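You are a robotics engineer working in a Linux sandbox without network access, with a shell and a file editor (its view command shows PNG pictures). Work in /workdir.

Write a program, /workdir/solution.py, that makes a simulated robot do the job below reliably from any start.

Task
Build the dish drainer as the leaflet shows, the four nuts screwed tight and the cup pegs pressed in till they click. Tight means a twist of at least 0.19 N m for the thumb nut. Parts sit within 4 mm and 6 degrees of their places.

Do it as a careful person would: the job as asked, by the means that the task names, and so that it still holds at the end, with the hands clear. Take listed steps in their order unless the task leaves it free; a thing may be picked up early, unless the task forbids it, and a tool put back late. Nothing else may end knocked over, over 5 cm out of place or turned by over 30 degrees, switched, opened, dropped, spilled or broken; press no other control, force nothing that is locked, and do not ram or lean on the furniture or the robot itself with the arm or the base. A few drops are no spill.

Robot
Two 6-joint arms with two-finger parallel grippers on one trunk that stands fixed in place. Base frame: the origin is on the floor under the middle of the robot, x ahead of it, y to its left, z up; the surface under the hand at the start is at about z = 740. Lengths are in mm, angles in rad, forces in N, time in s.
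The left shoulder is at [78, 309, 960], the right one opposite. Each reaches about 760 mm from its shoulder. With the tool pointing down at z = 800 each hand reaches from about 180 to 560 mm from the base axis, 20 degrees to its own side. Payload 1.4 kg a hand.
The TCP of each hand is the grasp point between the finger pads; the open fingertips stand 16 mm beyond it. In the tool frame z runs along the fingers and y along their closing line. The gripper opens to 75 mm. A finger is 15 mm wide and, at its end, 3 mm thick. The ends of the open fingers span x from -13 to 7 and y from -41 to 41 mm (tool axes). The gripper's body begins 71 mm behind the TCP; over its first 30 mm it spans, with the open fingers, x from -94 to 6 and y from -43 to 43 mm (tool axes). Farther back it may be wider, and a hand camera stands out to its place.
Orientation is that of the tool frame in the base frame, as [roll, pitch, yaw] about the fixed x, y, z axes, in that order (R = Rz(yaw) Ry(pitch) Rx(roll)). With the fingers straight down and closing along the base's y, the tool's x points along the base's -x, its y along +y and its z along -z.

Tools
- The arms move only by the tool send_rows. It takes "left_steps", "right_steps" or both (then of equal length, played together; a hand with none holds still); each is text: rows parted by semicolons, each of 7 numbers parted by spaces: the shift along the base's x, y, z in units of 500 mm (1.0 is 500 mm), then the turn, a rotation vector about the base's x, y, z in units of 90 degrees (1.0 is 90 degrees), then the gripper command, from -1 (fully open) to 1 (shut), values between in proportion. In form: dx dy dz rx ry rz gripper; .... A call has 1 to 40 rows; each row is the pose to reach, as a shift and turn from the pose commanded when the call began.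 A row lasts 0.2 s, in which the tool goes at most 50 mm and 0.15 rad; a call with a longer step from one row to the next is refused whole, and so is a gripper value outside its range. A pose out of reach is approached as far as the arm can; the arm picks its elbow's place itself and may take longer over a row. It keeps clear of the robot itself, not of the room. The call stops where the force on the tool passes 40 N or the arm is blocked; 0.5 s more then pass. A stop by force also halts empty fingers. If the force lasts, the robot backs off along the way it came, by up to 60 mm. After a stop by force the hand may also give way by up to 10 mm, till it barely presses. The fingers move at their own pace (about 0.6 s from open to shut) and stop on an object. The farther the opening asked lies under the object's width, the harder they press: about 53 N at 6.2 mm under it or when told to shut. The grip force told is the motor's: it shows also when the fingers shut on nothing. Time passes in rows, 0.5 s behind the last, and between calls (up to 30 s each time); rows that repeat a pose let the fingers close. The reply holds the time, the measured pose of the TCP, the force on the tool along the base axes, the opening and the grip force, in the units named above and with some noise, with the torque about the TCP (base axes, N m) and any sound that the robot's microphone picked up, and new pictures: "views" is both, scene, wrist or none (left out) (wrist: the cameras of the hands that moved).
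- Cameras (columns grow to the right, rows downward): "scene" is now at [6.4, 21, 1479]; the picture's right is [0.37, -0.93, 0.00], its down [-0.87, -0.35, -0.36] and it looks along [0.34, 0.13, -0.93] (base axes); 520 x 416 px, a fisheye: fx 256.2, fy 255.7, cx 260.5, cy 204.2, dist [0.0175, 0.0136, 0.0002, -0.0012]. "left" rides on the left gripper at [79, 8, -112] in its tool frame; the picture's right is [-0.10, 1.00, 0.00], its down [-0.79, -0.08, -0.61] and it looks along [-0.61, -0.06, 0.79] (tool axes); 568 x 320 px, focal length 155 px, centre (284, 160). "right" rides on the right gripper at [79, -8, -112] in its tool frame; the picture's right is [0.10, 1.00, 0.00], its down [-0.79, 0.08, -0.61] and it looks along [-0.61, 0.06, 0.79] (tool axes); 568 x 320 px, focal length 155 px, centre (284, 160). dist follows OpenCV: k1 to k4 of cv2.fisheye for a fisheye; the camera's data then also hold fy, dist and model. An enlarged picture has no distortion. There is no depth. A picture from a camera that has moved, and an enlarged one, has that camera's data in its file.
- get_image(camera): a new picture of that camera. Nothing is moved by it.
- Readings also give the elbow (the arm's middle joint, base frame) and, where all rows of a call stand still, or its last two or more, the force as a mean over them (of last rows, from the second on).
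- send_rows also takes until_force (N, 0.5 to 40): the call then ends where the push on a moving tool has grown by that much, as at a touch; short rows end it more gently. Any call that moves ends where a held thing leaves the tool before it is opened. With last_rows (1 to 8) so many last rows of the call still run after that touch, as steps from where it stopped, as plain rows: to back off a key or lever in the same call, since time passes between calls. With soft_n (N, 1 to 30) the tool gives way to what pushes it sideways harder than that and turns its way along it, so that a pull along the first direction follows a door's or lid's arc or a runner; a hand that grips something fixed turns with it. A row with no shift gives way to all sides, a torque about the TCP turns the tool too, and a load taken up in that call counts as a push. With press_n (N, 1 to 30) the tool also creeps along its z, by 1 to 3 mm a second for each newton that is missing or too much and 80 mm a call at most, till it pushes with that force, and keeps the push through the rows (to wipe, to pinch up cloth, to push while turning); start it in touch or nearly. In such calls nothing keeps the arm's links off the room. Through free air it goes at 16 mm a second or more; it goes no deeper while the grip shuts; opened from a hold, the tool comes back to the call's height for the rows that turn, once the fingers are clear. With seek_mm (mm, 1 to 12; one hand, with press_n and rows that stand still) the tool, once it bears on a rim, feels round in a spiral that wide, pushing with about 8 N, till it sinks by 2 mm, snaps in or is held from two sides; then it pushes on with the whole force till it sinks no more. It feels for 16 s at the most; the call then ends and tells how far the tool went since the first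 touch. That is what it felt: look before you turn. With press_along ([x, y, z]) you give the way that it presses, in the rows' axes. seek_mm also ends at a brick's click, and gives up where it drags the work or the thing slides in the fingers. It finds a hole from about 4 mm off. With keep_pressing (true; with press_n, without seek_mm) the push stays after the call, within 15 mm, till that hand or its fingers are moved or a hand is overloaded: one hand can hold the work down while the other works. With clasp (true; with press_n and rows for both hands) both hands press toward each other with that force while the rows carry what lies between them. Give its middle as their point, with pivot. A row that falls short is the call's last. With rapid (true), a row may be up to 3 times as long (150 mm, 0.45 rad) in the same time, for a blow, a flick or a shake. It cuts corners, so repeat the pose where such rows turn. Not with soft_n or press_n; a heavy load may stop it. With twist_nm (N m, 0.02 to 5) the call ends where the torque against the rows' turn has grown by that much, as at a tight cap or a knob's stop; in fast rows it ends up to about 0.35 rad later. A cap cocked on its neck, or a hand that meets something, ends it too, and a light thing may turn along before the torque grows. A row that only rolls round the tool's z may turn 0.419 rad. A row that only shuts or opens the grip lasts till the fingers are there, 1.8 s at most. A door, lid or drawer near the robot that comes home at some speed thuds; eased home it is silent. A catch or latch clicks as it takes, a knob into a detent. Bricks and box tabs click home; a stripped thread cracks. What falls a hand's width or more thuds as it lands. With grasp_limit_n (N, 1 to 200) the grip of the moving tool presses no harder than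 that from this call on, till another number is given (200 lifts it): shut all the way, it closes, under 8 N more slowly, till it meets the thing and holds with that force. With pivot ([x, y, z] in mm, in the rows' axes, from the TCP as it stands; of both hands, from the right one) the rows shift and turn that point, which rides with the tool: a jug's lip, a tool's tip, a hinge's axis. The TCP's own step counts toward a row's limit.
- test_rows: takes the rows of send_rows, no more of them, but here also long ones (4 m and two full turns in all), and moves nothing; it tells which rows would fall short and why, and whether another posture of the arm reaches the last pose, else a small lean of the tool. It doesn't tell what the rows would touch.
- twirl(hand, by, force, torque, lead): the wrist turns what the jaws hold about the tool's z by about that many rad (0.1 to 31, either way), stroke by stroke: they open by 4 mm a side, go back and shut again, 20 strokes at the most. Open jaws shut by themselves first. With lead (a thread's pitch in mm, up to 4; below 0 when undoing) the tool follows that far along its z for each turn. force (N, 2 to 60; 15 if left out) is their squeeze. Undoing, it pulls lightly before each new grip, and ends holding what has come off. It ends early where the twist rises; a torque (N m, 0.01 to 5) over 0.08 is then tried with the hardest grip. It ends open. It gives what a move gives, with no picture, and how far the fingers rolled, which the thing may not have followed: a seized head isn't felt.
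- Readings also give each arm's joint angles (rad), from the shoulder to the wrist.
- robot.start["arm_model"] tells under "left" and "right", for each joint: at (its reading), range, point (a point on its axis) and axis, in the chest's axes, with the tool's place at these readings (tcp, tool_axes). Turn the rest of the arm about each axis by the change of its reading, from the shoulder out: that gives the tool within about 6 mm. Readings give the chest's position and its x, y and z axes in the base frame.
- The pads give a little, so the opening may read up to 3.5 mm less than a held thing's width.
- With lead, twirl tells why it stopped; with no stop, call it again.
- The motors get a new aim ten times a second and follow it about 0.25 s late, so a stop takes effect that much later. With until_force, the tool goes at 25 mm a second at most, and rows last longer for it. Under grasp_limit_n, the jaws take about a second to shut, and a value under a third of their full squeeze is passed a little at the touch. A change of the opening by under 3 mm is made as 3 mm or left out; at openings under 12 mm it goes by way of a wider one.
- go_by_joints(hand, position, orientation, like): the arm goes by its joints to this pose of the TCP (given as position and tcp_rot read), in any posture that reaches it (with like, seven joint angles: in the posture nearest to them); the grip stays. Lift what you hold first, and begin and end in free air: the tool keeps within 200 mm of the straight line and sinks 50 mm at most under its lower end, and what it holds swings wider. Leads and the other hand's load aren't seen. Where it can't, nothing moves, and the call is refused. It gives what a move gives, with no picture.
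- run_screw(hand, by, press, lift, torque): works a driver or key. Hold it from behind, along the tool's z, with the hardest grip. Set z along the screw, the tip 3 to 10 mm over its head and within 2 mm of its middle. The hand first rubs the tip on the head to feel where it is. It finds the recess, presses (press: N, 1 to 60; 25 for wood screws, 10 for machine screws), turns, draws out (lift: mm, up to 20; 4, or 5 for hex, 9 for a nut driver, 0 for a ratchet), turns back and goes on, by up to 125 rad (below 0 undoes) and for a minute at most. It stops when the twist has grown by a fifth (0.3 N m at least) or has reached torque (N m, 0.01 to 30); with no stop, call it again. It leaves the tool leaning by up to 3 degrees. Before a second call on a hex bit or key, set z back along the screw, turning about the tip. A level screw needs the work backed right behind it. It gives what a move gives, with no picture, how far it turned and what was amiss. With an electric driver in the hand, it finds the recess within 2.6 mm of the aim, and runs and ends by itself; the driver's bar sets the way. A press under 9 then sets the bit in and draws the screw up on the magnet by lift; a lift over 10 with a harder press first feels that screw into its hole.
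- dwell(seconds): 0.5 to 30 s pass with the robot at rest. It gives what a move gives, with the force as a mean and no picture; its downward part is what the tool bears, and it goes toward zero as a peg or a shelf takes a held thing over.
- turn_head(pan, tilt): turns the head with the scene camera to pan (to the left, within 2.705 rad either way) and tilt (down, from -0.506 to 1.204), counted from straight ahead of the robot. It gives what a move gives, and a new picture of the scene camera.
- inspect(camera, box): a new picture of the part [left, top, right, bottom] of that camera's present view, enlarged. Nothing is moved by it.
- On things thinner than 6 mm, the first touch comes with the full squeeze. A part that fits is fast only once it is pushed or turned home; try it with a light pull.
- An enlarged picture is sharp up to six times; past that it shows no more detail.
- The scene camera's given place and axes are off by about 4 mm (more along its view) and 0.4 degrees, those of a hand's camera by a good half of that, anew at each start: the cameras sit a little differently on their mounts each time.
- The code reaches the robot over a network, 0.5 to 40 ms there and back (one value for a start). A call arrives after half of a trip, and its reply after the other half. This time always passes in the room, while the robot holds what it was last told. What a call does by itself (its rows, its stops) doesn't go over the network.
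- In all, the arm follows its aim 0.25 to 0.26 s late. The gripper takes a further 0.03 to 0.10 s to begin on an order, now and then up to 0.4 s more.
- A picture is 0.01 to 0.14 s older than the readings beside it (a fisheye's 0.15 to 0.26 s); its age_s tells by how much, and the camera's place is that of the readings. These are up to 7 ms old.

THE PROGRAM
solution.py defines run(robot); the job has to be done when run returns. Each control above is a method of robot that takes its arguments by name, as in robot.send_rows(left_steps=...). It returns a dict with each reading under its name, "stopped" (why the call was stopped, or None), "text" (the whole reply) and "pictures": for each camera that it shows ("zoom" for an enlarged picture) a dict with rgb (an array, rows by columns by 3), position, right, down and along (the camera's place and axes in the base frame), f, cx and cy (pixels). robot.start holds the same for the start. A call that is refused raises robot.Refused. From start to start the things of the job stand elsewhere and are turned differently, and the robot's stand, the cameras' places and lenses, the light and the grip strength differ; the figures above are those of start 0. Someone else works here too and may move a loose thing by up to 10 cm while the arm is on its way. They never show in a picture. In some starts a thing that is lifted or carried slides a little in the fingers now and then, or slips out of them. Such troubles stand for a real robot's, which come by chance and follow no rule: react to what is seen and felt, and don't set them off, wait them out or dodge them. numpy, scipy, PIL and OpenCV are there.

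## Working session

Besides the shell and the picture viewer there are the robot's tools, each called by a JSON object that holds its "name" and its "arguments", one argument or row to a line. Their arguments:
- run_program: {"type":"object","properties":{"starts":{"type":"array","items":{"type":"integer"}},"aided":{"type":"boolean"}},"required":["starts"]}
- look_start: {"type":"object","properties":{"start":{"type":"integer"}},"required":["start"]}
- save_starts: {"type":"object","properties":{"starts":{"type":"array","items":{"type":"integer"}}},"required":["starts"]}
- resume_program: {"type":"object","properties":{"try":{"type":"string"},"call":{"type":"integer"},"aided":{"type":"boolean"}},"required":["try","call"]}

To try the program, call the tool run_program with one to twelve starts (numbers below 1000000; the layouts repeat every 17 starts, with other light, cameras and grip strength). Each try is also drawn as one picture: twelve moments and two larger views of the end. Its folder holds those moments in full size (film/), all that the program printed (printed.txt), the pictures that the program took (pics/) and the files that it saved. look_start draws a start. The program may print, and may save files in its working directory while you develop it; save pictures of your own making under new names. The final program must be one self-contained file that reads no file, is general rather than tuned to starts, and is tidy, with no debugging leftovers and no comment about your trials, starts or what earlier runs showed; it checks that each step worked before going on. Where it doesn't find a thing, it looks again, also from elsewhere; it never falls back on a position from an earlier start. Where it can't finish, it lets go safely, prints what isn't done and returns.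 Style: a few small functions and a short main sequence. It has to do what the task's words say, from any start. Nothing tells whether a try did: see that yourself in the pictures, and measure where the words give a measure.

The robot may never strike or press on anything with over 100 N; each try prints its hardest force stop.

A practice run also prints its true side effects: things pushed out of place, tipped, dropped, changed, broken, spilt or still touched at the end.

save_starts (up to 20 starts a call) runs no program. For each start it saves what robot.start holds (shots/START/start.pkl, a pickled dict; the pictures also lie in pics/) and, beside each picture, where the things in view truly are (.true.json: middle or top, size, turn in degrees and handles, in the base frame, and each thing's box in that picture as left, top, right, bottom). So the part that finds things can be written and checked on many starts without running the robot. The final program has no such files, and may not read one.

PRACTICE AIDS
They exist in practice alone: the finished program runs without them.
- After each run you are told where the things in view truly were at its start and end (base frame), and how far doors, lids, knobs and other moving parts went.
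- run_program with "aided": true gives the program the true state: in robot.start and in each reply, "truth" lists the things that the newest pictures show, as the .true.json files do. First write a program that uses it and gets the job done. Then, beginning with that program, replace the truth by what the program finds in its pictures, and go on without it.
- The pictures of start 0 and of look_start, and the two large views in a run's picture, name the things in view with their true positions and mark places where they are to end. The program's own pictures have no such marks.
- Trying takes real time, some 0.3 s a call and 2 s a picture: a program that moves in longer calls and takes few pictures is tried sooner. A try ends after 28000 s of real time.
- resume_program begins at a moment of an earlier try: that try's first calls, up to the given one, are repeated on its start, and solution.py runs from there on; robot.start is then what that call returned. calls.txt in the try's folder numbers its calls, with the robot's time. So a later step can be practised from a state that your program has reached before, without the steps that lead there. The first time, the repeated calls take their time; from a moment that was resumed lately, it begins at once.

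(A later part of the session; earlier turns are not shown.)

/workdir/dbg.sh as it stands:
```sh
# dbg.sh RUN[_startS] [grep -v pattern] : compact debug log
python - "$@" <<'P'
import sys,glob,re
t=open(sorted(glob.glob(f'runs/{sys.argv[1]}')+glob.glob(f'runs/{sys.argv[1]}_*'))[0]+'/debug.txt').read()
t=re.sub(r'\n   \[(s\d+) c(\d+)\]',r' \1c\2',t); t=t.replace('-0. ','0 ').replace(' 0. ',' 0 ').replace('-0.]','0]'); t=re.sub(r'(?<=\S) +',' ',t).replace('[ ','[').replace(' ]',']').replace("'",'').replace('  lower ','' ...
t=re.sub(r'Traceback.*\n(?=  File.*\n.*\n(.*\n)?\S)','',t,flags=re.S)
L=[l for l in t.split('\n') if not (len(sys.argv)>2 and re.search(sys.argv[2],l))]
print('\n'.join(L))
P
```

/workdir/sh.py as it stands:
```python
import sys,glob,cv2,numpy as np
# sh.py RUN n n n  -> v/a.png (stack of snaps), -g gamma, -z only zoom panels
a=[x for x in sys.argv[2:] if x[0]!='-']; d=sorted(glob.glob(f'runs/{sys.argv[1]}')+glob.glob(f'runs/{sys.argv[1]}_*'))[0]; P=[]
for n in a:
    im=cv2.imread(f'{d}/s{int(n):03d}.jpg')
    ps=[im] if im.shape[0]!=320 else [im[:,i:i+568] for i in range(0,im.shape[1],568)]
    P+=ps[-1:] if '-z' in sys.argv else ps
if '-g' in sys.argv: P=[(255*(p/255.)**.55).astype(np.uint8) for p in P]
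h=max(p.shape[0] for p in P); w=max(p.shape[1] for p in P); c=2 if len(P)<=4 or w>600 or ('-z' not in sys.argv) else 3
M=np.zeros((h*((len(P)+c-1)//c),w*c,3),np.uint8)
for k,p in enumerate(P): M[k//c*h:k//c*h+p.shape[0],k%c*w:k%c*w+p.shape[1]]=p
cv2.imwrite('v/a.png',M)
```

View /workdir/v/a.png

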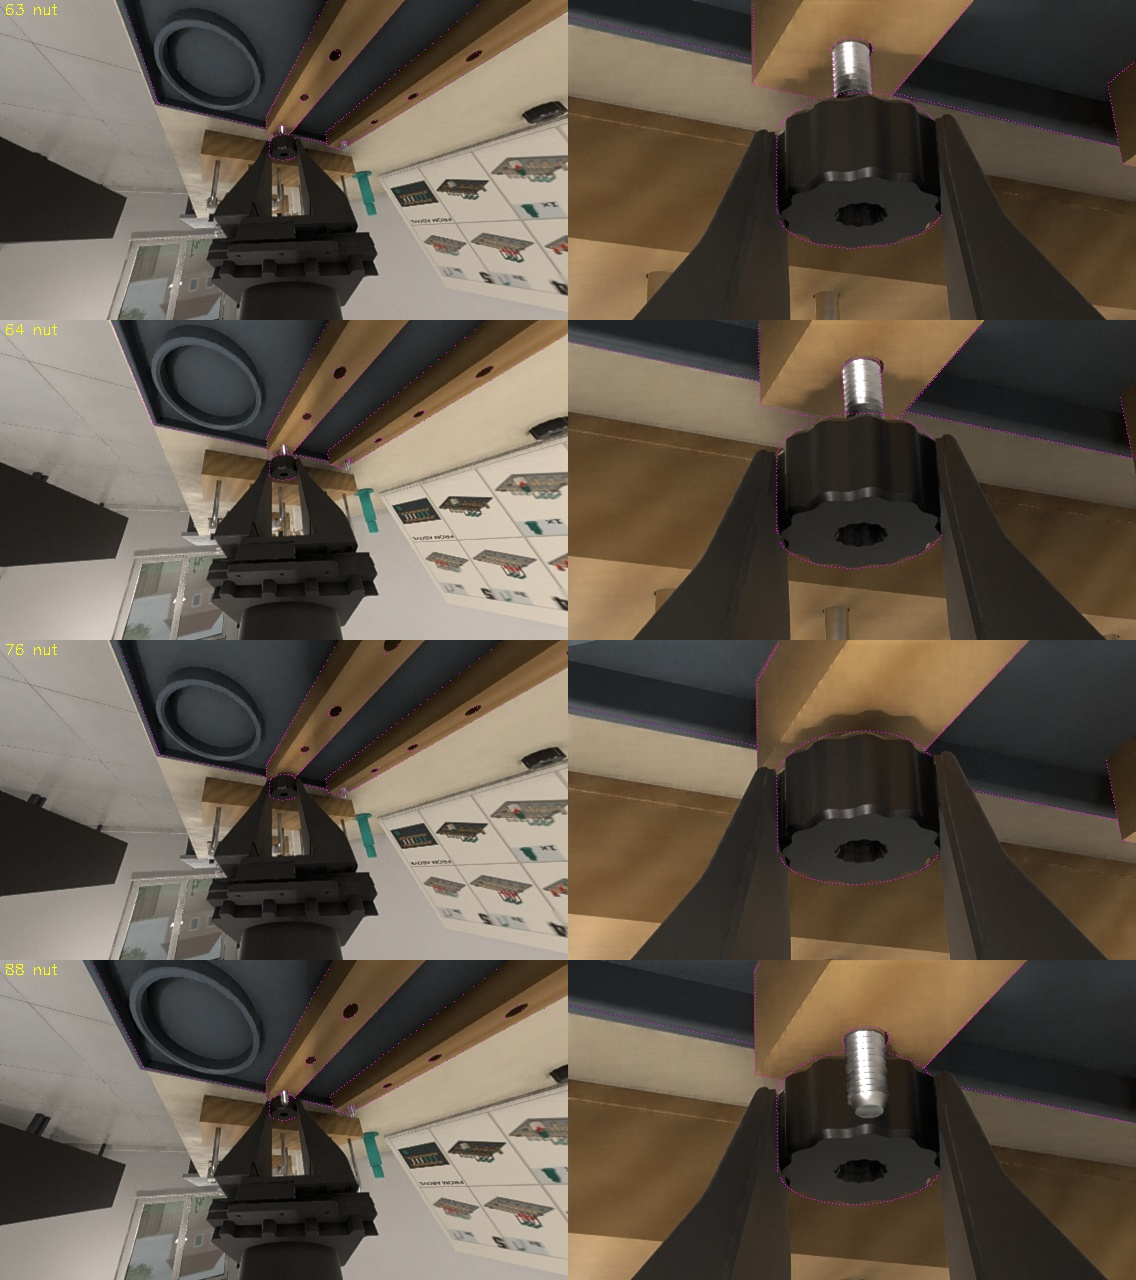

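```bash
cd /workdir && bash dbg.sh 039_start1 '^ *look|miss|lifted|share|^find' | sed 's/ lower//g; s/stroke //g' | grep -v "^2[45]\.[0-9] 1[0-9][0-9].0" | cut -c1-200 | head -120
```

```text
camera [1. 1.2 2.7 -0.4 0.2 -0.4] [np.float64(0.9916666666666667), np.float64(1.0)]
zero [-0.4 8. 3.2 47.3 26.8 -14.6] [4.2 -0.7 0.4]
camera [0.8 1.2 2. -0.4 0.3 0.1] [np.float64(0.8785046728971962), np.float64(1.0)]
zero [-7.4 -2. 13.3 24.6 -4.5 50.8] [-0.9 -2.3 0]
CHECKPOINT rail 101
shift [-130. 0 0.] [nut, nut]
  grip nut 25.4 [-0.7 -1.4 0.7] [0.3 -0.5 0.4 5.9 0.9 -2.8]
6.5 0 2.8; 0.6 0 1.7; -1.9 1 9.8;
  grip nut 25.4 [-1.4 -0.6 1.1] [-0.8 1.1 -0.2 -1.3 -2.1 1.4]
5.6 0 0.6; 0.9 0 -0.9; -2.8 0 1.1; -4.0 0 5.5; -4.0 1 5.1;
pull [np.float64(0.0), np.float64(2.3358590558259325)] [2.7 -108. 0] [2.7 -108. 0]
  grip rim 4.1 [0.2 -0.3 1.2] [-0.2 0.1 -0.4 -1.1 0.5 -3.4]
  pulled [10.6 2.5 2.6] 5.0 [-122.4 4.4 -0.3]
CHECKPOINT rail2 193
plan rail 0.6914107364590975 left [449.2 111.1 740.] [0 78. 8.8]
  grip rail 24.0 [-2. 1.8 0.4] [1.3 1. -0.1 -1.3 2.3 -0.2]
31.0 0 -1.1; 26.2 0 -2.2; 20.5 0 1.0; 16.1 0 -1.0; 11.5 0 -0.6; 8.2 0 0.1; 5.2 0 -0.2; 3.1 0 0.0; 0.6 0 0.7; -0.7 0 4.1; -1.1 1 5.2;
  seated [-1. -0.1 -0.1 -2.5 3. -4.]
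CHECKPOINT rail1 248
plan rail 0.10443488805322299 left [440.4 158.1 740.] [0 -2. 8.8]
  grip rail 24.0 [-1.4 0.4 -0.2] [-0.4 -0.1 1.6 0.9 -2.1 -0.5]
32.2 0 -1.7; 25.4 0 -1.5; 19.1 0 0.4; 14.1 0 0.9; 7.5 0 0.3; 1.9 0 -0.5; -1.0 0 1.4; -1.5 1 4.6;
  seated [-0.6 0.1 -0.2 4. 13.6 -6.4]
CHECKPOINT nut 296
shift [0. 0 0.] []
CHECKPOINT nut4 296
plan nut 0.0 right [303.3 -479.6 740.] [-125. -2. 35.]
SETBACK the nut is not where it was [<lambda>, build, add_part, carry, take, close_on, look_at] 304
check base 0.85 [383.7 -77.6 740.]
check hoop holder 0.42 [431.3 -330.5 740.]
check peg holder 0.75 [431.1 263.6 740.]
check divider 0.86 [427.7 -478.7 740.]
check pot 0.64 [603.4 -414.5 740.]
check nut 0.0 [303.3 -479.6 740.]
check nut 0.84 [345.9 -424.6 740.]
check nut 1.0 [267.5 -333.2 740.]
check nut 0.49 [524.7 -424.6 740.]
CHECKPOINT nut 376
shift [0. 0 0.] []
CHECKPOINT nut4 376
plan nut 0.0 right [271.8 -539.1 740.] [-125. -2. 35.]
  grip nut 25.2 [-1.1 -0.8 0.1] [-0.5 0.5 0.1 0.3 1.4 2.7]
7.4 0 0.0; 4.2 0 0.2; 0.7 0 -1.3; -1.6 0 1.2; -1.7 1 1.8;
  seated [-0.4 0.6 -1.3 1.3 2.4 -5.6]
CHECKPOINT nut3s 419
strokes 1.1538461538461537 [0 66. -90.]
  turns 6.214563193996869 base [-3. -0.1 0 0 0 -22.4]
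24.7 17.0 [9. 4. -15.] True; 24.5 18.0 [4. 4. 22.] False; look {nut: 0.61, base: 1.0} wrist:[0 -0.1 1.2 -0.6 -7.5 -0.6] base:[-0.6 -0.3 0 0 0 2.] nut:[0.6 -0.2 -0.2 0.4 0.7 0.4] s48c522
  turns 6.3114162001052545 base [-0.6 -0.3 0 0 0 2.]
24.5 18.0 [4. 1. -13.] True; 24.5 18.0 [17. 17. 17.] False; look {nut: 0.66, base: 0.99} wrist:[0 0 0.5 1.1 -2. 0.5] base:[0 0.3 0 0 0 -0.5] nut:[0.7 -0.1 -0.2 0 1.2 0.4] s49c534
  turns 6.411176286902806 base [0 0.3 0 0 0 -0.5]
24.5 19.0 [18. 6. -15.] True; 24.5 18.0 [10. 17. 10.] False; look {nut: 0.68, base: 1.0} wrist:[0 0.1 -0.5 3.2 -0.1 1.] base:[0.1 0.5 0 0 0 1.5] nut:[0.7 -0.3 -0.2 0 1. 0.3] s50c546
  turns 6.515482588790566 base [0.1 0.5 0 0 0 1.5]
24.5 20.0 [4. 0 -12.] True; 24.5 18.0 [2. -13. 20.] False; look {nut: 0.75, base: 1.0} wrist:[0 -0.1 -0.1 0.8 0.1 -0.8] base:[-0.1 -0.5 0 0 0 0.4] nut:[0.8 -0.2 -0.2 0 1.2 0.2] s51c558
  turns 6.622378150887701 base [-0.1 -0.5 0 0 0 0.4]
25.0 0.0 [-10. -1. 1.] True; 24.5 18.0 [-8. -9. 21.] False; look {nut: 0.67, base: 1.0} wrist:[0 0 0.1 -0.8 -0.4 0.1] base:[0.1 0.1 0 0 0 -0.7] nut:[0.7 -0.2 -0.2 -0.1 1.1 0.1] s52c570
  turns 6.674115177146598 base [0.1 0.1 0 0 0 -0.7]
24.7 21.0 [14. 12. -16.] True; 24.5 18.0 [2. 0 18.] False; look {nut: 0.72, base: 1.0} wrist:[0 0 0.3 0.3 -0.3 0.5] base:[0 0.2 0 0 0 1.7] nut:[0.8 -0.2 -0.2 0.2 1. 0] s53c582
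  turns 6.78270608718547 base [0 0.2 0 0 0 1.7]
24.7 22.0 [15. 9. -19.] True; 24.5 18.0 [5. -1. 14.] False; look {nut: 0.72, base: 0.99} wrist:[0 0 -0.1 0.4 0.5 -0.3] base:[-0.1 -0.2 0 0 0 0.3] nut:[0.8 -0.2 -0.2 0.2 1.1 -0.1] s54c594
  turns 6.894168967897908 base [-0.1 -0.2 0 0 0 0.3]
25.0 0.0 [8. 7. 2.] True; 24.7 19.0 [3. 12. 11.] False; look {nut: 0.74, base: 1.0} wrist:[0 0 0.4 -1.4 -0.3 -0.1] base:[-0.2 0 0 0 0 0.7] nut:[0.8 -0.2 -0.2 0 1.2 0] s55c606
  turns 6.94628373989342 base [-0.2 0 0 0 0 0.7]
24.5 23.0 [0 4. -14.] True; 24.7 18.0 [6. 9. 7.] False; look {nut: 0.72, base: 1.0} wrist:[0 0 -0.3 1.1 -0.1 0.1] base:[0.1 0 0 0 0 0] nut:[0.8 -0.2 -0.2 0.3 1.2 -0.2] s56c618
  turns 7.061171215519714 base [0.1 0 0 0 0 0]
25.0 0.0 [-7. -11. -1.] True; 24.7 19.0 [-1. -17. 19.] False; look {nut: 0.69, base: 1.0} wrist:[0 0 0 -0.3 1.3 -0.5] base:[0 -0.3 0 0 0 1.1] nut:[0.8 -0.2 -0.2 0.2 1. -0.2] s57c630
  turns 7.114097006413261 base [0 -0.3 0 0 0 1.1]
24.7 23.0 [17. 11. -19.] True; 24.7 19.0 [-1. -9. 8.] False; look {nut: 0.72, base: 1.0} wrist:[0.2 0 -0.1 0.5 1.1 1.1] base:[-1.1 0.6 0 0 0 4.2] nut:[0.8 -0.2 -0.2 0.2 1.1 -0.2] s58c642
  turns 7.230782219199556 base [-1.1 0.6 0 0 0 4.2]
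24.7 -0.0 [14. 0 2.] True; 24.7 19.0 [-3. -8. 8.] False; look {nut: 0.72, base: 1.0} wrist:[-0.2 0 0 -0.8 -1.5 -1.1] base:[0.9 -0.7 0 0 0 -1.9] nut:[0.8 -0.2 -0.2 0.1 1.1 -0.3] s59c654
  turns 7.283719164157787 base [0.9 -0.7 0 0 0 -1.9]
25.0 0.0 [7. -3. 3.] True; 24.7 19.0 [9. 10. 2.] False; look {nut: 0.72, base: 1.0} wrist:[0.1 0 0.3 0.2 0.6 0.6] base:[-0.4 0.4 0 0 0 1.] nut:[0.8 -0.2 -0.2 0.1 1.1 -0.2] s60c666
  turns 7.337715516311012 base [-0.4 0.4 0 0 0 1.]
25.0 1.0 [-5. -9. 0.] True; 24.7 20.0 [1. -5. 12.] False; look {nut: 0.73, base: 1.0} wrist:[0 0 0.1 -1.6 -0.8 -0.1] base:[-0.3 0 0 0 0 -1.3] nut:[0.8 -0.2 -0.2 -0.1 1.3 -0.3] s61c678
  turns 7.394394517422034 base [-0.3 0 0 0 0 -1.3]
25.0 1.0 [-5. -10. 5.] True; 24.7 19.0 [7. 8. 8.] False; look {nut: 0.72, base: 1.0} wrist:[0 0 -0.2 0.8 0.8 -0.4] base:[-0.2 0 0 0 0 -5.1] nut:[0.8 -0.2 -0.2 0.1 1.3 -0.3] s62c690
  turns 7.4483586464849205 base [-0.2 0 0 0 0 -5.1]
24.7 1.0 [9. -1. 8.] True; 24.7 20.0 [-7. 11. 8.] False; look {nut: 0.74, base: 1.0} wrist:[0 0 0.1 -0.7 -0.9 0.2] base:[-0.4 0.1 0 0 0 1.1] nut:[0.7 -0.1 -0.2 0.2 1.2 -0.3] s63c702
  turns 7.504918520511604 base [-0.4 0.1 0 0 0 1.1]
24.5 27.0 [17. -2. -11.] True; 24.7 19.0 [-8. 3. 12.] False; look {nut: 0.77, base: 1.0} wrist:[0 0 -0.4 1.8 -0.7 0] base:[0 0.1 0 0 0 -4.] nut:[0.7 -0.2 -0.2 0 1.1 -0.4] s64c714
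  turns 7.631606744963668 base [0 0.1 0 0 0 -4.]
24.7 -0.0 [19. 8. 8.] True; 24.7 19.0 [-3. 6. 10.] False; look {nut: 0.75, base: 1.0} wrist:[0.1 0 0.5 -1.4 1. 0.7] base:[-0.5 0.4 0 0 0 -0.1] nut:[0.8 -0.2 -0.2 -0.2 1.5 -0.4] s65c726
  turns 7.685050246043408 base [-0.5 0.4 0 0 0 -0.1]
24.7 1.0 [7. 2. 6.] True; 24.7 19.0 [-5. -2. 12.] False; look {nut: 0.77, base: 1.0} wrist:[0 0 -0.3 0.8 -0.1 -0.8] base:[0 -0.4 0 0 0 -1.8] nut:[0.7 -0.2 -0.2 0.1 1.1 -0.3] s66c738
  turns 7.73938348555143 base [0 -0.4 0 0 0 -1.8]
24.7 0.0 [5. -3. -1.] True; 24.7 19.0 [2. 11. 12.] False; look {nut: 0.73, base: 1.0} wrist:[0 0 -0.1 -0.4 0.8 -0.3] base:[0.2 -0.3 0 0 0 1.2] nut:[0.7 -0.2 -0.2 0.4 0.9 -0.3] s67c750
  turns 7.79270731288287 base [0.2 -0.3 0 0 0 1.2]
24.7 1.0 [8. 8. 8.] True; 24.7 19.0 [-6. 0 12.] False; look {nut: 0.76, base: 1.0} wrist:[0.1 0 -0.1 -0.2 -0.2 0.3] base:[-0.5 0.2 0 0 0 1.1] nut:[0.6 -0.2 -0.2 0.6 0.5 -0.3] s68c762
  turns 7.8473374354073036 base [-0.5 0.2 0 0 0 1.1]
24.7 0.0 [-13. -8. 6.] True; 24.7 19.0 [2. -4. 10.] False; look {nut: 0.72, base: 1.0} wrist:[0 0 0 -1.3 -0.3 0] base:[-0.3 0 0 0 0 0.1] nut:[0.6 -0.2 -0.2 0.6 0.4 -0.3] s69c774
  turns 7.902093247283916 base [-0.3 0 0 0 0 0.1]
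24.7 1.0 [10. 10. -2.] True; 24.7 1.0 [9. -5. 1.] True; look {nut: 0.68, base: 1.0} wrist:[0.2 0 0.1 1.9 -0.9 1.3] base:[-1.1 0.8 0 0 0 -0.7] nut:[0.7 -0.2 -0.2 0.3 0.9 -0.4] s70c786
  turns 7.906658143190507 base [-1.1 0.8 0 0 0 -0.7]
CHECKPOINT nut3 787
plan nut 0.0 right [345.9 -424.6 740.] [125. 78. 35.]
  grip nut 25.4 [0.1 -2.2 -0.3] [0.4 1. -0.2 -6.6 -0.9 -4.1]
6.1 0 -0.6; 1.8 0 0.4; 0.6 1 5.3;
  seated [-1.7 -0.1 1.4 -1.2 9.9 -7.5]
CHECKPOINT nut2s 831
strokes 1.25 [0 114. -30.]
  turns 6.1690257822682515 base [-0.2 -0.3 0 0 0 -7.]
24.7 23.0 [3. -4. -20.] True; 24.7 18.0 [5. -2. 12.] False; look {nut: 0.79, base: 0.96} wrist:[0 -0.1 -0.2 1.3 -2.4 0] base:[-0.1 -0.5 0 0 0 -4.6] nut:[0.1 0.1 0 -1. -0.3 0.2] s80c939
  turns 6.284588528410943 base [-0.1 -0.5 0 0 0 -4.6]
24.7 -1.0 [7. 10. 3.] True; 24.7 19.0 [-4. -1. 7.] False; look {nut: 0.78, base: 0.97} wrist:[0 0 0 0.1 -0.5 -0.3] base:[0 0.3 0 0 0 -1.] nut:[0.2 -0.1 -0.1 -0.6 0 0.1] s81c951
  turns 6.336545626834154 base [0 0.3 0 0 0 -1.]
24.7 1.0 [-3. -13. -3.] True; 24.7 20.0 [0 -14. 11.] False; look {nut: 0.77, base: 0.96} wrist:[0 0 -0.1 1. -0.6 0.2] base:[0.1 -0.2 0 0 0 -1.] nut:[0.1 0 0 -0.9 -0.2 0.1] s82c963
  turns 6.392728225377491 base [0.1 -0.2 0 0 0 -1.]
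24.7 1.0 [1. 2. 2.] True; 24.7 19.0 [3. -8. 16.] False; look {nut: 0.73, base: 0.96} wrist:[0 0 0.2 1.2 -1.2 -0.5] base:[0 0.2 0 0 0 -4.4] nut:[0.1 0 0 -0.7 -0.2 0.2] s83c975
  turns 6.448514985527076 base [0 0.2 0 0 0 -4.4]
24.7 0.0 [-3. 1. 2.] True; 24.7 19.0 [2. -9. 8.] False; look {nut: 0.79, base: 0.96} wrist:[0 -0.1 -0.2 -0.9 -0.9 0.5] base:[0 -0.6 0 0 0 -0.8] nut:[0.1 0 0 -0.6 -0.1 0.2] s84c987
  turns 6.502675835505531 base [0 -0.6 0 0 0 -0.8]
24.7 0.0 [-2. 10. -5.] True; 24.7 1.0 [-4. 4. -1.] True; look {nut: 0.69, base: 0.75} wrist:[0.1 -0.1 -0.8 4.9 4.2 0.8] base:[-0.2 -0.7 0 0 0 3.5] nut:[-0.1 0.6 -0.1 -0.3 0 0] s85c999
  turns 6.505826902229127 base [-0.2 -0.7 0 0 0 3.5]
CHECKPOINT nut2 1000
plan nut 0.19038588736669287 right [522.4 -428.9 740.] [125. -2. 35.]
  grip nut 25.0 [3.5 -0.7 0.4] [-0.3 0.6 0.7 -4.3 -0.3 -0.7]
7.3 0 -1.2; 5.1 0 0.9; 1.3 0 -0.6; 0.6 1 4.5;
  seated [-1.1 0 1.2 2. 11.8 -4.9]
CHECKPOINT nut1s 1042
strokes 1.1538461538461537 [0 120. -36.]
```

```bash
cd /workdir && bash dbg.sh 039_start1 | awk '/CHECKPOINT tall_hoop3/,0' | sed 's/ lower//g; s/ rail:\[[^]]*\]//g' | cut -c1-200 | head -48; echo ======; bash dbg.sh 039_start13 '^ *look|miss|lifted|share|^find' | sed 's/ lower//g; s/stroke //g' | cut -c1-900 | head -40
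```

```text
CHECKPOINT tall_hoop3 1266
plan tall hoop 0.3384637997630095 right [452.2 -331.7 745.] [-85. 38. 8.8]
  look {tall hoop: 0.82, hoop holder: 0.92} wrist:[-0.4 -0.3 -0.9 5.4 -9.3 -0.9] hoop holder:[-2.2 -0.4 0 0 0 5.3] tall hoop:[0.3 0.2 0 -1.5 -4.4 4.6] s104c1274
  look {tall hoop: 0.78, hoop holder: 0.91} wrist:[-0.1 0 -0.3 -1.2 0 0.3] hoop holder:[-0.1 -0.2 0 0 0 -3.3] tall hoop:[0.3 0 -0.1 0.9 -4.3 1.4] s105c1281
  grip tall hoop 11.5 [0.6 1.2 -0.3] [0.4 -0.6 -0.2 2.2 1.4 6.2]
  lifted 11.3 [-3.1 0.5 -1.3]
  look {tall hoop: 0.8, base: 0.97, rail: 0.99} wrist:[1.4 0.1 1.9 4.3 4.7 0.3] pinch:[-0.3 -0.1 0 3.2 0 -4.3] base:[0.1 0.7 0 0 0 -1.6] s106c1292
  miss [3.7 -5.8 1.4 -14.5 -13.9 2.2]
  look {tall hoop: 0.82, base: 0.98, rail: 1.0} wrist:[0.3 0.4 -0.6 0.5 -0.7 -0.7] pinch:[-0.1 0 0 4.5 0 -4.6] base:[0.4 0.4 0 0 0 -2.2] s107c1296
  miss [1.4 -3.9 1. -7.3 -7. 5.]
  look {tall hoop: 0.78, base: 0.98, rail: 0.98} wrist:[0.2 0.3 0.3 -0.1 0.9 -0.8] pinch:[0 0 0 6.3 0 -5.3] base:[0.3 0.1 0 0 0 -1.1] s108c1300
  miss [0.1 1.1 -1. -1.5 -2.3 0.5]
18.9 0 0.6; 14.6 0 -0.2; 10.3 0 0.1; 5.5 0 1.4; 4.7 1 5.7; 5.2 2 2.9; 5.3 3 2.8; 5.2 4 1.1; 4.8 5 2.8; 4.7 6 6.9;
  look {tall hoop: 0.79, base: 0.96, rail: 0.98} wrist:[-0.4 -0.3 -1. 0.1 -2.2 1.2] pinch:[0 0 0 7.6 0 -4.3] base:[-0.3 -0.1 0 0 0 1.1] s109c1313
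  seated [0.5 2.3 5.7 9.6 2. -4.3]
  look {tall hoop: 0.83, base: 0.98, rail: 0.97} wrist:[0.5 0.1 1.4 0.5 0.7 -0.4] pinch:[0.1 -0.1 0 6. 0 -3.6] base:[0.2 0 0 0 0 0] s110c1316
  miss [0.4 1.7 10.6 4.9 1.2 -4.]
  look {tall hoop: 0.83, base: 0.99, rail: 0.96} wrist:[-0.1 0 -0.2 1. -0.4 0.6] pinch:[0.1 0 0 6.3 0 -3.9] base:[0 0 0 0 0 0.5] s111c1320
  miss [0.8 0.1 0.6 2.3 -0.1 -6.4]
  look {tall hoop: 0.83, base: 0.99, rail: 0.97} wrist:[0.1 0.2 0.3 0.5 0.7 -0.9] pinch:[0.1 0 0 6.8 0 -3.5] base:[0.2 0 0 0 0 -0.5] s112c1324
  miss [-0.2 1. -1. -3.4 -5.7 4.6]
20.7 0 -0.4; 19.2 0 0.0; 15.7 0 0.9; 11.0 0 -0.3; 6.7 0 0.9; 4.8 0 7.2; 4.8 1 7.1; 4.6 2 3.1; 4.8 3 2.7; 4.6 4 0.1; 4.5 5 1.6; 4.6 6 4.0;
  look {tall hoop: 0.79, base: 0.98, rail: 0.98} wrist:[-0.2 -0.2 -1. -1.4 -2.7 0.4] pinch:[0 -0.1 0.1 6.8 0 -4.1] base:[-0.2 0.2 0 0 0 -0.6] s113c1339
  seated [0.3 1.6 5.6 9.1 3.2 -0.1]
  look {tall hoop: 0.82, base: 0.97, rail: 0.98} wrist:[0.4 0.3 0.8 1.6 2.7 0.6] pinch:[0.1 0 0 5.3 0 -4.2] base:[0.3 0.1 0 0 0 -0.1] s114c1342
  miss [1.2 -1.8 10.2 3.4 0.4 0.3]
  look {tall hoop: 0.79, base: 0.99, rail: 0.98} wrist:[-0.1 0 -0.2 0.8 -1.7 0.4] pinch:[0 -0.1 0 5.3 0 -3.7] base:[0 -0.1 0 0 0 0.6] s115c1346
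  miss [1.2 1.7 0.9 4.1 -1.9 -4.2]
  look {tall hoop: 0.8, base: 1.0, rail: 0.98} wrist:[-0.1 -0.2 -0.2 -0.5 -0.9 -0.2] pinch:[0 -0.1 0 5.6 0 -3.5] base:[-0.2 0 0 0 0 -0.1] s116c1350
  miss [0.7 1.6 0.8 2. -1.7 0.9]
24.4 0 3.9; 24.5 1 4.5; 24.0 2 4.9; 24.6 3 9.3; 24.4 4 6.6; 24.7 5 8.0; 24.3 6 3.6;
  look {tall hoop: 0.79, base: 0.98, rail: 0.97} wrist:[-0.2 0.5 -1.1 1.2 -1.4 0] pinch:[0.1 -0.1 0.1 6.2 0 -3.7] base:[0.5 0.2 0 0 0 -1.] s117c1360
  seated [-1.1 5.1 25.4 12.3 0.6 0]
  look {tall hoop: 0.85, base: 1.0, rail: 0.97} wrist:[0.5 0 1.5 0.1 3.8 0.2] pinch:[0.1 0 0 6.1 0 -4.] base:[0 0 0 0 0 0.3] s118c1363
  miss [0.2 6. 9. 3.8 -6.2 -0.7]
  look {tall hoop: 0.81, base: 0.98, rail: 0.98} wrist:[0.1 0 0 -2.4 -1.1 -1.2] pinch:[0.2 0 0 7.2 0 -3.9] base:[0 0.1 0 0 0 -1.4] s119c1367
  miss [-0.2 3.2 -0.5 2.8 -0.1 -3.]
  look {tall hoop: 0.82, base: 1.0, rail: 0.99} wrist:[-0.5 -0.4 -0.1 2.2 -0.7 1.4] pinch:[0.1 0 -0.1 4.8 0 -4.7] base:[-0.4 -0.4 0 0 0 2.9] s120c1371
  miss [1.7 -2.9 1.3 -3.5 -0.8 3.4]
  look {tall hoop: 0.85, base: 0.99, rail: 0.98} wrist:[0.1 0 -0.2 -1.3 -0.2 -0.6] pinch:[0.1 -0.1 0 6.2 0 -3.] base:[0 0.1 0 0 0 -1.1] s121c1375
  miss [0 -1.3 1.1 -1.4 2.3 0.5]
24.9 0 7.9; 24.7 1 4.8; 24.8 2 6.4; 24.8 3 7.5; 24.9 4 8.5; 21.1 0 1.4; 16.9 0 -1.6; 13.1 0 -1.4; 9.5 0 0.2; 5.6 0 3.9; 5.1 1 7.2; 4.8 2 4.4; 4.8 3 6.2; 4.5 4 8.5; 4.6 5 8.1; 4.7 6 7.8;
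  look {tall hoop: 0.81, base: 0.98, rail: 0.98} wrist:[-0.2 0 -0.7 1. -2.3 0.1] pinch:[0.1 0 0 8.2 0 -4.2] base:[0 0 0 0 0 0.1] s122c1394
  seated [-0.2 2.7 5.5 19.9 -0.9 1.5]
  look {tall hoop: 0.87, base: 1.0, rail: 0.96} wrist:[0.6 0.1 0.9 -1.4 2.5 0.5] pinch:[0.4 0 0 6.6 0 -3.7] base:[0.1 0.2 0 0 0 -0.9] s123c1397
  miss [0.6 -3.8 10.5 13.5 -1.7 1.]
  look {tall hoop: 0.85, base: 0.98, rail: 0.98} wrist:[0 0.1 0.1 0.6 2. -0.3] pinch:[0.2 0 0 7.3 0 -3.4] base:[0.1 -0.1 0 0 0 0.1] s124c1401
  miss [0.9 -1.9 -1.2 -10.7 -3.5 -2.1]
======
camera [-0.2 0.6 3.9 -0.2 -0.2 0] [np.float64(0.9914529914529915), np.float64(0.9911504424778761)]
zero [-6.8 3. 3.8 31. -7. 15.7] [4.1 4.7 -0.3]
camera [0 -1. -1.9 0.5 0.2 -0.1] [np.float64(0.908256880733945), np.float64(0.7874015748031497)]
zero [-12.8 15.3 7.2 70.6 15.3 26.9] [12.4 2.1 -0.3]
CHECKPOINT rail 103
shift [-110. 10. 0.] []
pull [np.float64(1.5), np.float64(0.0)] [-9.8 -108. 0] [-9.8 -108. 0]
  grip rim 3.9 [-1.5 2.6 0.3] [-0.5 -0.5 -0.4 -1. -0.8 2.]
  pulled [6.4 -3.9 4.2] 3.9 [-102.4 5.3 0.1]
CHECKPOINT rail2 131
plan rail 0.0 left [377.1 249.3 740.] [0 78. 8.8]
  grip rail 23.9 [2.1 -0.9 -1.5] [-0.9 -1.1 -0.1 -0.1 -3.8 -2.1]
32.5 0 -0.6; 27.5 0 -2.5; 23.2 0 -1.5; 20.3 0 4.9; 19.8 1 7.1; 16.2 0 -0.2; 11.1 0 1.3; 6.9 0 1.0; 1.9 0 1.0; 0.5 0 2.9; 0.1 1 5.8;
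  seated [-2.5 0.1 0.7 0.6 16.2 7.5]
CHECKPOINT rail1 180
plan rail 0.0 left [338.8 315.9 740.] [0 -2. 8.8]
  grip rail 23.9 [0.4 0.3 -0.2] [-0.5 -0.1 -0.4 -0.8 -1.7 -3.9]
32.7 0 -1.6; 29.2 0 -1.1; 26.4 0 -0.1; 22.1 0 0.8; 20.5 1 5.7; 18.2 0 0.5; 13.4 0 1.0; 8.8 0 0.4; 4.6 0 1.6; 1.9 0 1.7; 0.4 1 4.9;
  seated [-0.4 0.2 1. 1.3 18.8 -2.]
CHECKPOINT nut 230
shift [0. 0 0.] []
CHECKPOINT nut4 230
plan nut 0.0 left [316. 420.8 740.] [-125. 78. 35.]
  grip nut 25.3 [-0.1 0.1 0] [-1.1 -0.2 -0.2 1.9 -0.1 -1.4]
7.0 0 -0.5; 3.9 0 -1.2; 1.7 0 1.7; -0.1 0 0.8; -0.4 1 4.2;
  seated [-1.5 0 -0.1 1.5 7.7 3.1]
CHECKPOINT nut3s 275
strokes 1.1538461538461537 [0 84. -72.]
STOPPED stopped in row 1 (left hand): the force on the tool passed its limit at 41 N (the readings are from after the stop); the commanded pose is now the measured one
0.0 156.0 [-4. 19. 8.] False; 24.6 156.0 [-23. 10. 7.] False; 24.8 156.0 [9. -1. 8.] False; 0.0 156.0 [7. 1. 5.] False; 0.0 156.0 [-1. 0 4.] False; 0.0 156.0 [0 0 -2.] False; 0.0 156.0 [3. 1. 4.] False; 0.0 156.0 [-2. 1. 4.] False; 0.0 156.0 [7. 3. 2.] False; 0.0 156.0 [0. 2. 0.] False; 0.0 156.0 [2. -4. -1.] False; 0.0 156.0 [1. 4. -2.] False; 0.0 156.0 [0. 1. 4.] False; 0.0 156.0 [5. -2. 2.] False; 0.0 156.0 [3. 2. 6.] False; 0.0 156.0 [4. 2. 7.] False; 0.0 156.0 [4. 0 7.] False; 0.0 156.0 [-3. 0 4.] False; 0.0 156.0 [0 -4. 3.] False; 0.0 156.0 [-1. 0 0.] False; 0.0 156.0 [1. -2. 1.] False; 0.0 156.0 [3. 0 3.] False; 0.0 156.0 [-3. 10. 4.] False;SETBACK a nut does not get tight [<lambda>, build, screw] 401
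check base 0.01 [343.5 40.2 740.]
check hoop holder 0.47 [433.9 -197.2 740.]
check peg holder 0.61 [470.1 400.6 740.]
check divider 0.78 [302.3 -329.6 740.]
check pot 0.75 [582.3 -335.5 740.]
check nut 0.78 [206.5 -309.7 740.]
check nut 0.88 [228.1 -120.3 740.]
check nut 0.84 [240.2 -196.9 740.]
CHECKPOINT rail0s 416
SETBACK no rail is to be found [<lambda>, build, add_part] 416
```

```bash
cd /workdir && bash dbg.sh 039_start7 'miss|share' | sed 's/ lower//g; s/stroke //g; s/ rail:\[[^]]*\]//g' | grep -v "^2[45]\.[0-9] " | grep -v "look {nut: .*base\|look {rail\|turns" | cut -c1-180 | head -130
```

```text
find base 0.79 [462.2 -39.8 740.]
find hoop holder 0.44 [413.5 -278.8 740.]
find peg holder 0.64 [396.8 308. 740.]
find rail 0.65 [443.3 207.3 740.]
find rail 0.63 [503.7 150.3 740.]
find divider 0.76 [225.3 -196.8 740.]
find pot 0.6 [520.9 -420.8 740.]
find nut 0.94 [236.4 268.2 740.]
find nut 0.84 [278.9 -73.2 740.]
find nut 0.81 [305.2 72. 740.]
find nut 0.73 [263.5 124.5 740.] s0c15
camera [1.3 -1.4 -0.4 0.7 0.3 -0.9] [np.float64(0.9918032786885246), np.float64(1.0)]
zero [-19.6 6.2 6.3 14.5 -13.6 29.9] [6.6 0.4 -0.2]
camera [-1.2 1.6 1.6 -0.6 -0.1 0.5] [np.float64(0.7735849056603774), np.float64(0.5853658536585366)]
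zero [12.8 -7.3 8.6 -36.3 43.7 -7.6] [-0.3 1.1 -0.3]
CHECKPOINT rail 102
shift [-130. -20. 0.] [divider, nut, nut]
  look {divider: 0.88} wrist:[0.7 -0.1 0.7 1. 16.4 -2.3] divider:[-0.5 3.2 0 0 0 -25.7] s1c109
  look {divider: 0.93} wrist:[0 0.1 0.6 -0.6 4.7 -0.6] divider:[0.5 -1.1 0 0 0 -9.4] s2c115
  grip divider 21.8 [1.4 -4. 0.5] [-0.4 -0.5 0.4 -2.2 -3.3 -1.3]
  lifted 21.1 [-1.4 3.8 0.1]
SETBACK the divider sits askew in the left hand [<lambda>, build, slide_base, carry, take] 121
check base 0.77 [462.8 -40.1 740.]
check hoop holder 0.38 [413.9 -278.9 740.]
check peg holder 0.67 [397.2 308. 740.]
check rail 0.61 [443.7 207.3 740.]
check rail 0.62 [504. 150.2 740.]
check pot 0.65 [521.4 -421.2 740.]
check nut 0.91 [236.6 268.5 740.]
check nut 0.88 [279.2 -73.2 740.]
check nut 0.83 [305.2 72.1 740.]
check nut 0.73 [263.6 124.4 740.] s3c136
  look {divider: 0.89} wrist:[0. 0 0. 0 0. 0.] pinch:[-0.5 0.1 -0.8 -0.4 2.4 0.5] s4c140
6.4 0 1.3; 1.1 0 1.0; -2.1 0 0.3; -3.4 1 9.7;
  look {divider: 0.32} wrist:[-0.1 0.1 0.3 -0.3 -3.4 -0.1] divider:[0.5 -1.4 0 0 0 -1.6] s5c150
SETBACK the divider is not where it was [<lambda>, build, give, look_at] 150
check base 0.77 [462.8 -40.1 740.]
check hoop holder 0.38 [413.8 -278.8 740.]
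check peg holder 0.64 [397.1 307.9 740.]
check rail 0.66 [443.8 207.3 740.]
check rail 0.61 [503.9 150.2 740.]
check divider 0.0 [259.4 211.3 740.]
check pot 0.66 [521.4 -421.2 740.]
check nut 0.91 [236.6 268.5 740.]
check nut 0.94 [278.9 -73.2 740.]
check nut 0.83 [305.2 72.1 740.]
check nut 0.73 [263.5 124.5 740.]
find divider 0.05 [581.8 -296.4 740.] s6c164
find divider 0.09 [443.7 289. 740.] s7c168
find divider 0.33 [196.3 135. 740.] s8c175
find divider 0.27 [536.1 -304.6 740.] s9c181
find divider 0.3 [193.8 362.1 740.] s10c188
find divider 0.0 [193.8 362.1 740.] s11c196
find divider 0.25 [381.3 136.8 740.] s12c202
find divider 0.06 [527.5 -303.8 740.] s13c207
find divider 0.38 [384.9 361.8 740.] s14c213
CHECKPOINT rail 213
shift [-130. -20. 0.] [nut, nut]
  look {nut: 0.83} wrist:[-0.3 -0.1 -0.2 2. -5.4 0.1] nut:[-2.5 0.8 0 0 0 0] s15c219
  look {nut: 0.86} wrist:[0 0 0 -0.1 0.2 -0.3] nut:[0 0.3 0 0 0 0] s16c224
  grip nut 25.6 [0.6 -0.2 2.7] [0.4 -0.3 -0.2 4.3 3.1 -2.1]
  lifted 25.0 [0.1 -1.1 -2.1]
  look {nut: 0.74} wrist:[0. 0 0. 0 0. 0.] pinch:[-0.1 0 0.1 0 0.6 0] s17c235
7.2 0 0.7; 1.1 0 1.8; -0.7 0 6.4; -1.2 1 10.6;
  look {nut: 0.74} wrist:[0.1 0.1 0 -2.2 0.9 0.3] nut:[0.4 -0.9 0 0 0 0] s18c245
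HEARD [heard: thud]
  look {nut: 0.81} wrist:[-0.4 -0.1 -0.3 1.3 -6. 0.1] nut:[-2.9 0.3 0 0 0 0] s19c252
  look {nut: 0.8} wrist:[-0.1 0 -0.1 0.1 -0.7 0.5] nut:[-0.4 -0.1 0 0 0 0] s20c259
  grip nut 25.3 [2.6 -1.1 1.5] [-0.1 -0.9 0.2 3.4 -2.2 4.2]
  lifted 24.6 [0.6 0.6 -2.1]
  look {nut: 0.84} wrist:[0. 0 0. 0 0. 0.] pinch:[0.8 0.1 0.7 0.2 3.2 -0.2] s21c272
7.3 0 3.3; 1.5 0 2.4; -1.3 0 7.9; -2.1 1 18.4;
  look {nut: 0.8} wrist:[-0.1 0 -0.1 0 -1. 0.2] nut:[-0.5 -0.2 0 0 0 0] s22c282
pull [np.float64(1.4379538736065454), inf] [17.6 -108. 0] [17.6 -108. 0]
  look {base: 0.99} wrist:[-0.2 -0.5 0.9 -4.2 -2.6 -5.2] base:[-0.8 -3.9 0 0 0 6.6] s23c291
  look {base: 0.98} wrist:[0.2 -0.1 0 1.3 0.8 1.1] base:[-1.3 -0.9 0 0 0 1.7] s24c296
  grip rim 3.8 [-1.6 -1.5 3.3] [-0.2 0.1 0.1 -4.1 0.5 0.6]
  pulled [3.9 1.4 -2.9] 3.8 [-129.5 -19.4 -0.1]
  look {base: 0.99} wrist:[0.4 0.2 0.3 -4.1 2.9 9.4] base:[-3.7 1.4 0 0 0 50.] s25c310
CHECKPOINT rail2 310
plan rail 0.1063157210207558 left [443.8 207.3 740.] [0 78. 8.8]
  grip rail 24.0 [0.7 -0.7 0.1] [0 -0.3 0.2 -1.1 -0.2 -4.1]
  lifted 23.4 [0 0.4 -2.7]
33.1 0 -1.5; 27.2 0 -1.8; 21.9 0 0.2; 19.4 1 5.5; 15.6 0 -0.9; 11.0 0 0.5; 5.4 0 0.1; 0.7 0 2.0; -0.2 1 4.3;
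  seated [-1.1 0.1 0 -2.6 6.9 2.9]
CHECKPOINT rail1 359
plan rail 0.08461594994075237 left [503.9 150.2 740.] [0 -2. 8.8]
  grip rail 24.0 [-1.8 0.4 0.1] [0.1 0.3 1.4 0.1 1.8 -1.7]
  lifted 23.4 [1.1 1.2 -2.2]
33.1 0 -1.6; 28.4 0 -1.5; 24.2 0 -2.0; 21.2 0 4.3; 19.8 1 10.3; 15.7 0 -1.0; 9.9 0 0.1; 6.2 0 -0.1; 1.7 0 0.9; 0.8 1 5.6;
  seated [-0.2 0.4 1. -2.4 7. -3.1]
CHECKPOINT nut 414
shift [0. 0 0.] []
CHECKPOINT nut4 414
plan nut 0.0 left [236.6 268.5 740.] [-125. 78. 35.]
  look {nut: 0.8} wrist:[-0.8 -0.4 -0.4 6. -10.5 -0.8] nut:[-5.8 1.1 0 0 0 0] s41c419
  look {nut: 0.67} wrist:[0 0 0 0.9 -0.1 0.2] nut:[-0.2 -0.1 0 0 0 0] s42c423
  grip nut 25.3 [-0.1 -0.1 -0.3] [0.5 0.1 -0.3 2.2 -2.8 -0.8]
  lifted 24.6 [-0.5 0.4 -2.9]
8.0 0 2.1; 7.2 1 4.7; 4.2 0 -0.8; 1.3 0 1.7; 0.6 1 7.6;
  seated [-2.3 -0.1 1.5 2.5 10.3 3.2]
CHECKPOINT nut3s 456
strokes 1.1538461538461537 [0 72. -84.]
CHECKPOINT nut3 740
plan nut 0.0 left [259.5 189.7 740.] [-125. -2. 35.]
  look {nut: 0.84} wrist:[0.1 -0.1 0 0.8 0.8 0] nut:[0.4 0.5 0 0 0 0] s66c745
  look {nut: 0.81} wrist:[0 0 -0.1 0.5 -0.6 0.2] nut:[-0.3 0 0 0 0 0] s67c749
  grip nut 25.3 [-0.9 0.1 0.5] [-0.2 -0.1 -0.1 0.2 -2.7 -0.1]
  lifted 24.6 [0.5 0.9 -2.4]
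6.2 0 -1.4; 3.8 0 1.2; 0.1 0 -1.7; -0.5 1 6.7;
  seated [-1.5 -0.3 0.2 -3.9 6.9 5.2]
CHECKPOINT nut2s 780
strokes 1.1538461538461537 [0 66. -90.]
CHECKPOINT nut2 894
plan nut 0.08461594994075237 right [263.5 124.5 740.] [125. 78. 35.]
  look {nut: 0.86} wrist:[0.3 -0.3 0.2 5.6 4.1 -1.5] nut:[-1.5 2.5 0 0 0 0] s77c903
  look {nut: 0.84} wrist:[0 0 0 -0.1 0.7 -0.3] nut:[0.1 0.3 0 0 0 0] s78c910
  grip nut 25.0 [-0.2 0.2 0.8] [0 -0.3 -0.6 2.9 -2.9 0.6]
  lifted 24.3 [-0.1 0.7 -1.6]
6.7 0 -1.6; 3.2 0 1.4; -0.1 0 0.1; -2.0 0 4.3; -2.4 1 9.9;
  seated [1.2 0 -2. -3.4 -7.5 5.9]
SETBACK the nut is not where it was [<lambda>, build, add_part, carry, give, look_at] 943
check base 0.71 [339.9 -48.3 740.]
check hoop holder 0.39 [413.8 -279. 740.]
check peg holder 0.51 [397.2 307.7 740.]
check divider 0.01 [375.7 348.2 740.]
check pot 0.68 [521.4 -421.2 740.]
check nut 0.78 [439.2 -368. 740.]
find divider 0.05 [581.8 -296.2 740.] s84c958
find divider 0.03 [391.5 304.2 740.] s85c962
```

```bash
cd /workdir && python sh.py 039_start7 1 2 4 5 && cp v/a.png v/b.png && bash dbg.sh 039_start13 | awk '/CHECKPOINT nut4/,/check base/' | cut -c1-200 | head -20; python sh.py 039_start13 21 22 23 24 25 26 -z
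```

```text
CHECKPOINT nut4 230
plan nut 0.0 left [316. 420.8 740.] [-125. 78. 35.]
  look {nut: 0.82} wrist:[-0.2 -0.7 0 12.7 -2.8 -2.2] nut:[-1.2 5.3 0 0 0 0] s18c235
  look {nut: 0.84} wrist:[0 0 0 1.2 -0.3 0.2] nut:[-0.2 0 0 0 0 0] s19c241
  grip nut 25.3 [-0.1 0.1 0] [-1.1 -0.2 -0.2 1.9 -0.1 -1.4]
  lifted 24.8 [-1. 1.6 -2.1]
  look {nut: 0.75, base: 0.95, rail: 0.97} wrist:[0.2 0.5 -1.4 6.9 -1.3 -7.2] pinch:[1.1 0 0.7 0.1 2.8 -0.2] base:[0.2 -0.5 0 0 0 -3.] rail:[0 0.1 0 0 -0.1 -0.2] rail:[0 -0.1 0 0 0 0.1] s20c254
  miss [2.3 6.4 5. -5.7 -1.2 13.5]
  look {nut: 0.74, base: 0.95, rail: 0.96} wrist:[0.1 0.1 -0.3 1.8 -0.8 1.] pinch:[1.1 0 0.6 0 2. -0.2] base:[0.1 -0.1 0 0 0 0.3] rail:[-0.1 0.1 -0.1 0 -0.1 -0.2] rail:[0 0 0 0 0 0.] s21c258
  miss [3.8 7.6 0.6 -3.5 -3.3 -2.8]
  look {nut: 0.82, base: 0.96, rail: 1.0} wrist:[0.2 0 0.4 -0.4 -2. 0.5] pinch:[1.1 0 0.7 0 3.4 -0.1] base:[0.2 0 0 0 0 -0.3] rail:[-0.1 0 0 0 -0.1 -0.1] rail:[0 0 0 0 0 0.] s22c262
  miss [0.2 0.4 -0.3 -0.1 -1. -2.1]
7.0 0 -0.5; lower 3.9 0 -1.2; lower 1.7 0 1.7; lower -0.1 0 0.8; lower -0.4 1 4.2;
  look {nut: 0.84, base: 0.95, rail: 0.98} wrist:[0.2 0.1 -0.3 -0.6 1.1 -0.7] pinch:[1.2 0 0.7 0.2 3.7 -0.2] base:[0.2 -0.1 0 0 0 -0.8] rail:[-0.1 0 -0.1 0 -0.1 -0.1] rail:[0 0 0 0 0 0.] s23c270
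  seated [-1.5 0 -0.1 1.5 7.7 3.1]
  look {nut: 0.88, base: 0.87} wrist:[0 -0.1 -0.1 -1.2 4. 0.6] base:[-0.2 0.7 0 0 0 1.1] nut:[-0.6 -0.2 -0.1 0.5 -0.8 0] s24c275
CHECKPOINT nut3s 275
strokes 1.1538461538461537 [0 84. -72.]
  look {nut: 0.88, base: 0.92} wrist:[0.1 -0.1 -1.6 -4.8 14.5 -2.8] base:[-0.8 -1. 0 0 0 -2.6] nut:[0.5 -0.1 -0.1 -0.2 0.5 0.1] s25c281
STOPPED stopped in row 1 (left hand): the force on the tool passed its limit at 41 N (the readings are from after the stop); the commanded pose is now the measured one
```

View /workdir/v/b.png

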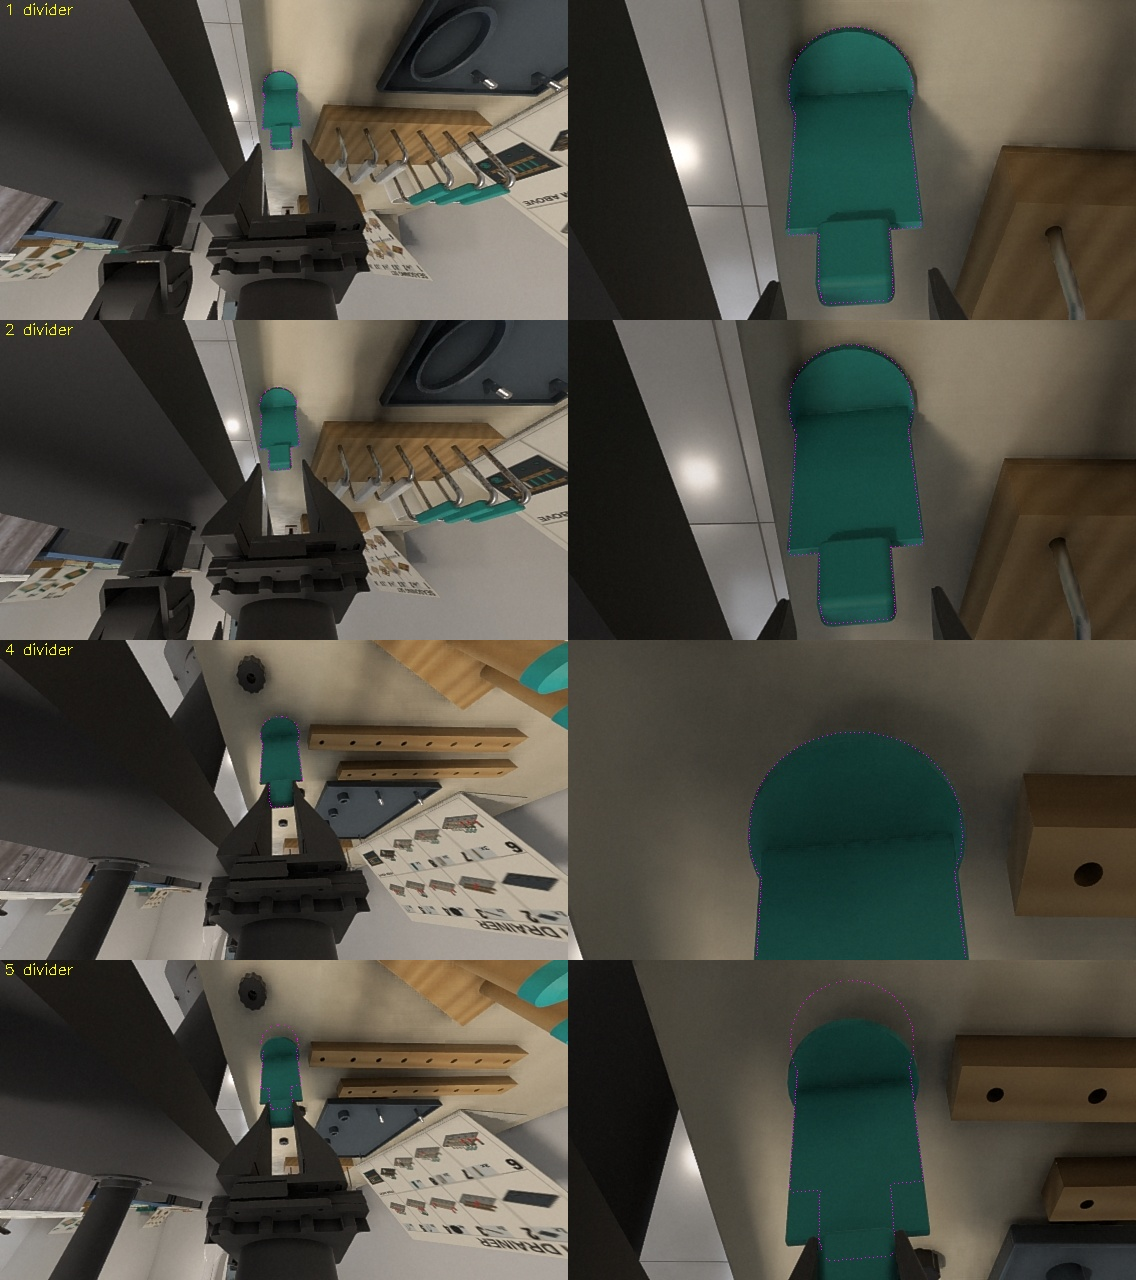

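```bash
cd /workdir && ls runs/039_start13 | grep -v "^s[0-9]" ; sed -n 276,300p runs/039_start13/calls.txt | cut -c1-260; python sh.py 039_start13 24 25
```

```text
calls.txt
debug.txt
film
film.png
nut.pkl
nut3s.pkl
nut4.pkl
pics
printed.txt
rail.pkl
rail0s.pkl
rail1.pkl
rail2.pkl
solution.py
276 388.9 s send_rows
277 397.4 s send_rows
278 398.8 s send_rows
279 399.9 s send_rows
280 400.6 s send_rows
281 400.7 s inspect
282 402.5 s send_rows
283 403.2 s send_rows
284 403.9 s send_rows
285 404.7 s send_rows
286 405.5 s send_rows
287 407.8 s send_rows
288 408.8 s send_rows
289 417.3 s send_rows
290 418.4 s send_rows
291 427.0 s send_rows
292 428.3 s send_rows
293 429.2 s send_rows
294 442.6 s send_rows
295 443.5 s send_rows
296 452.0 s send_rows
297 453.4 s send_rows
298 454.3 s send_rows
299 468.4 s send_rows
300 469.6 s send_rows
```

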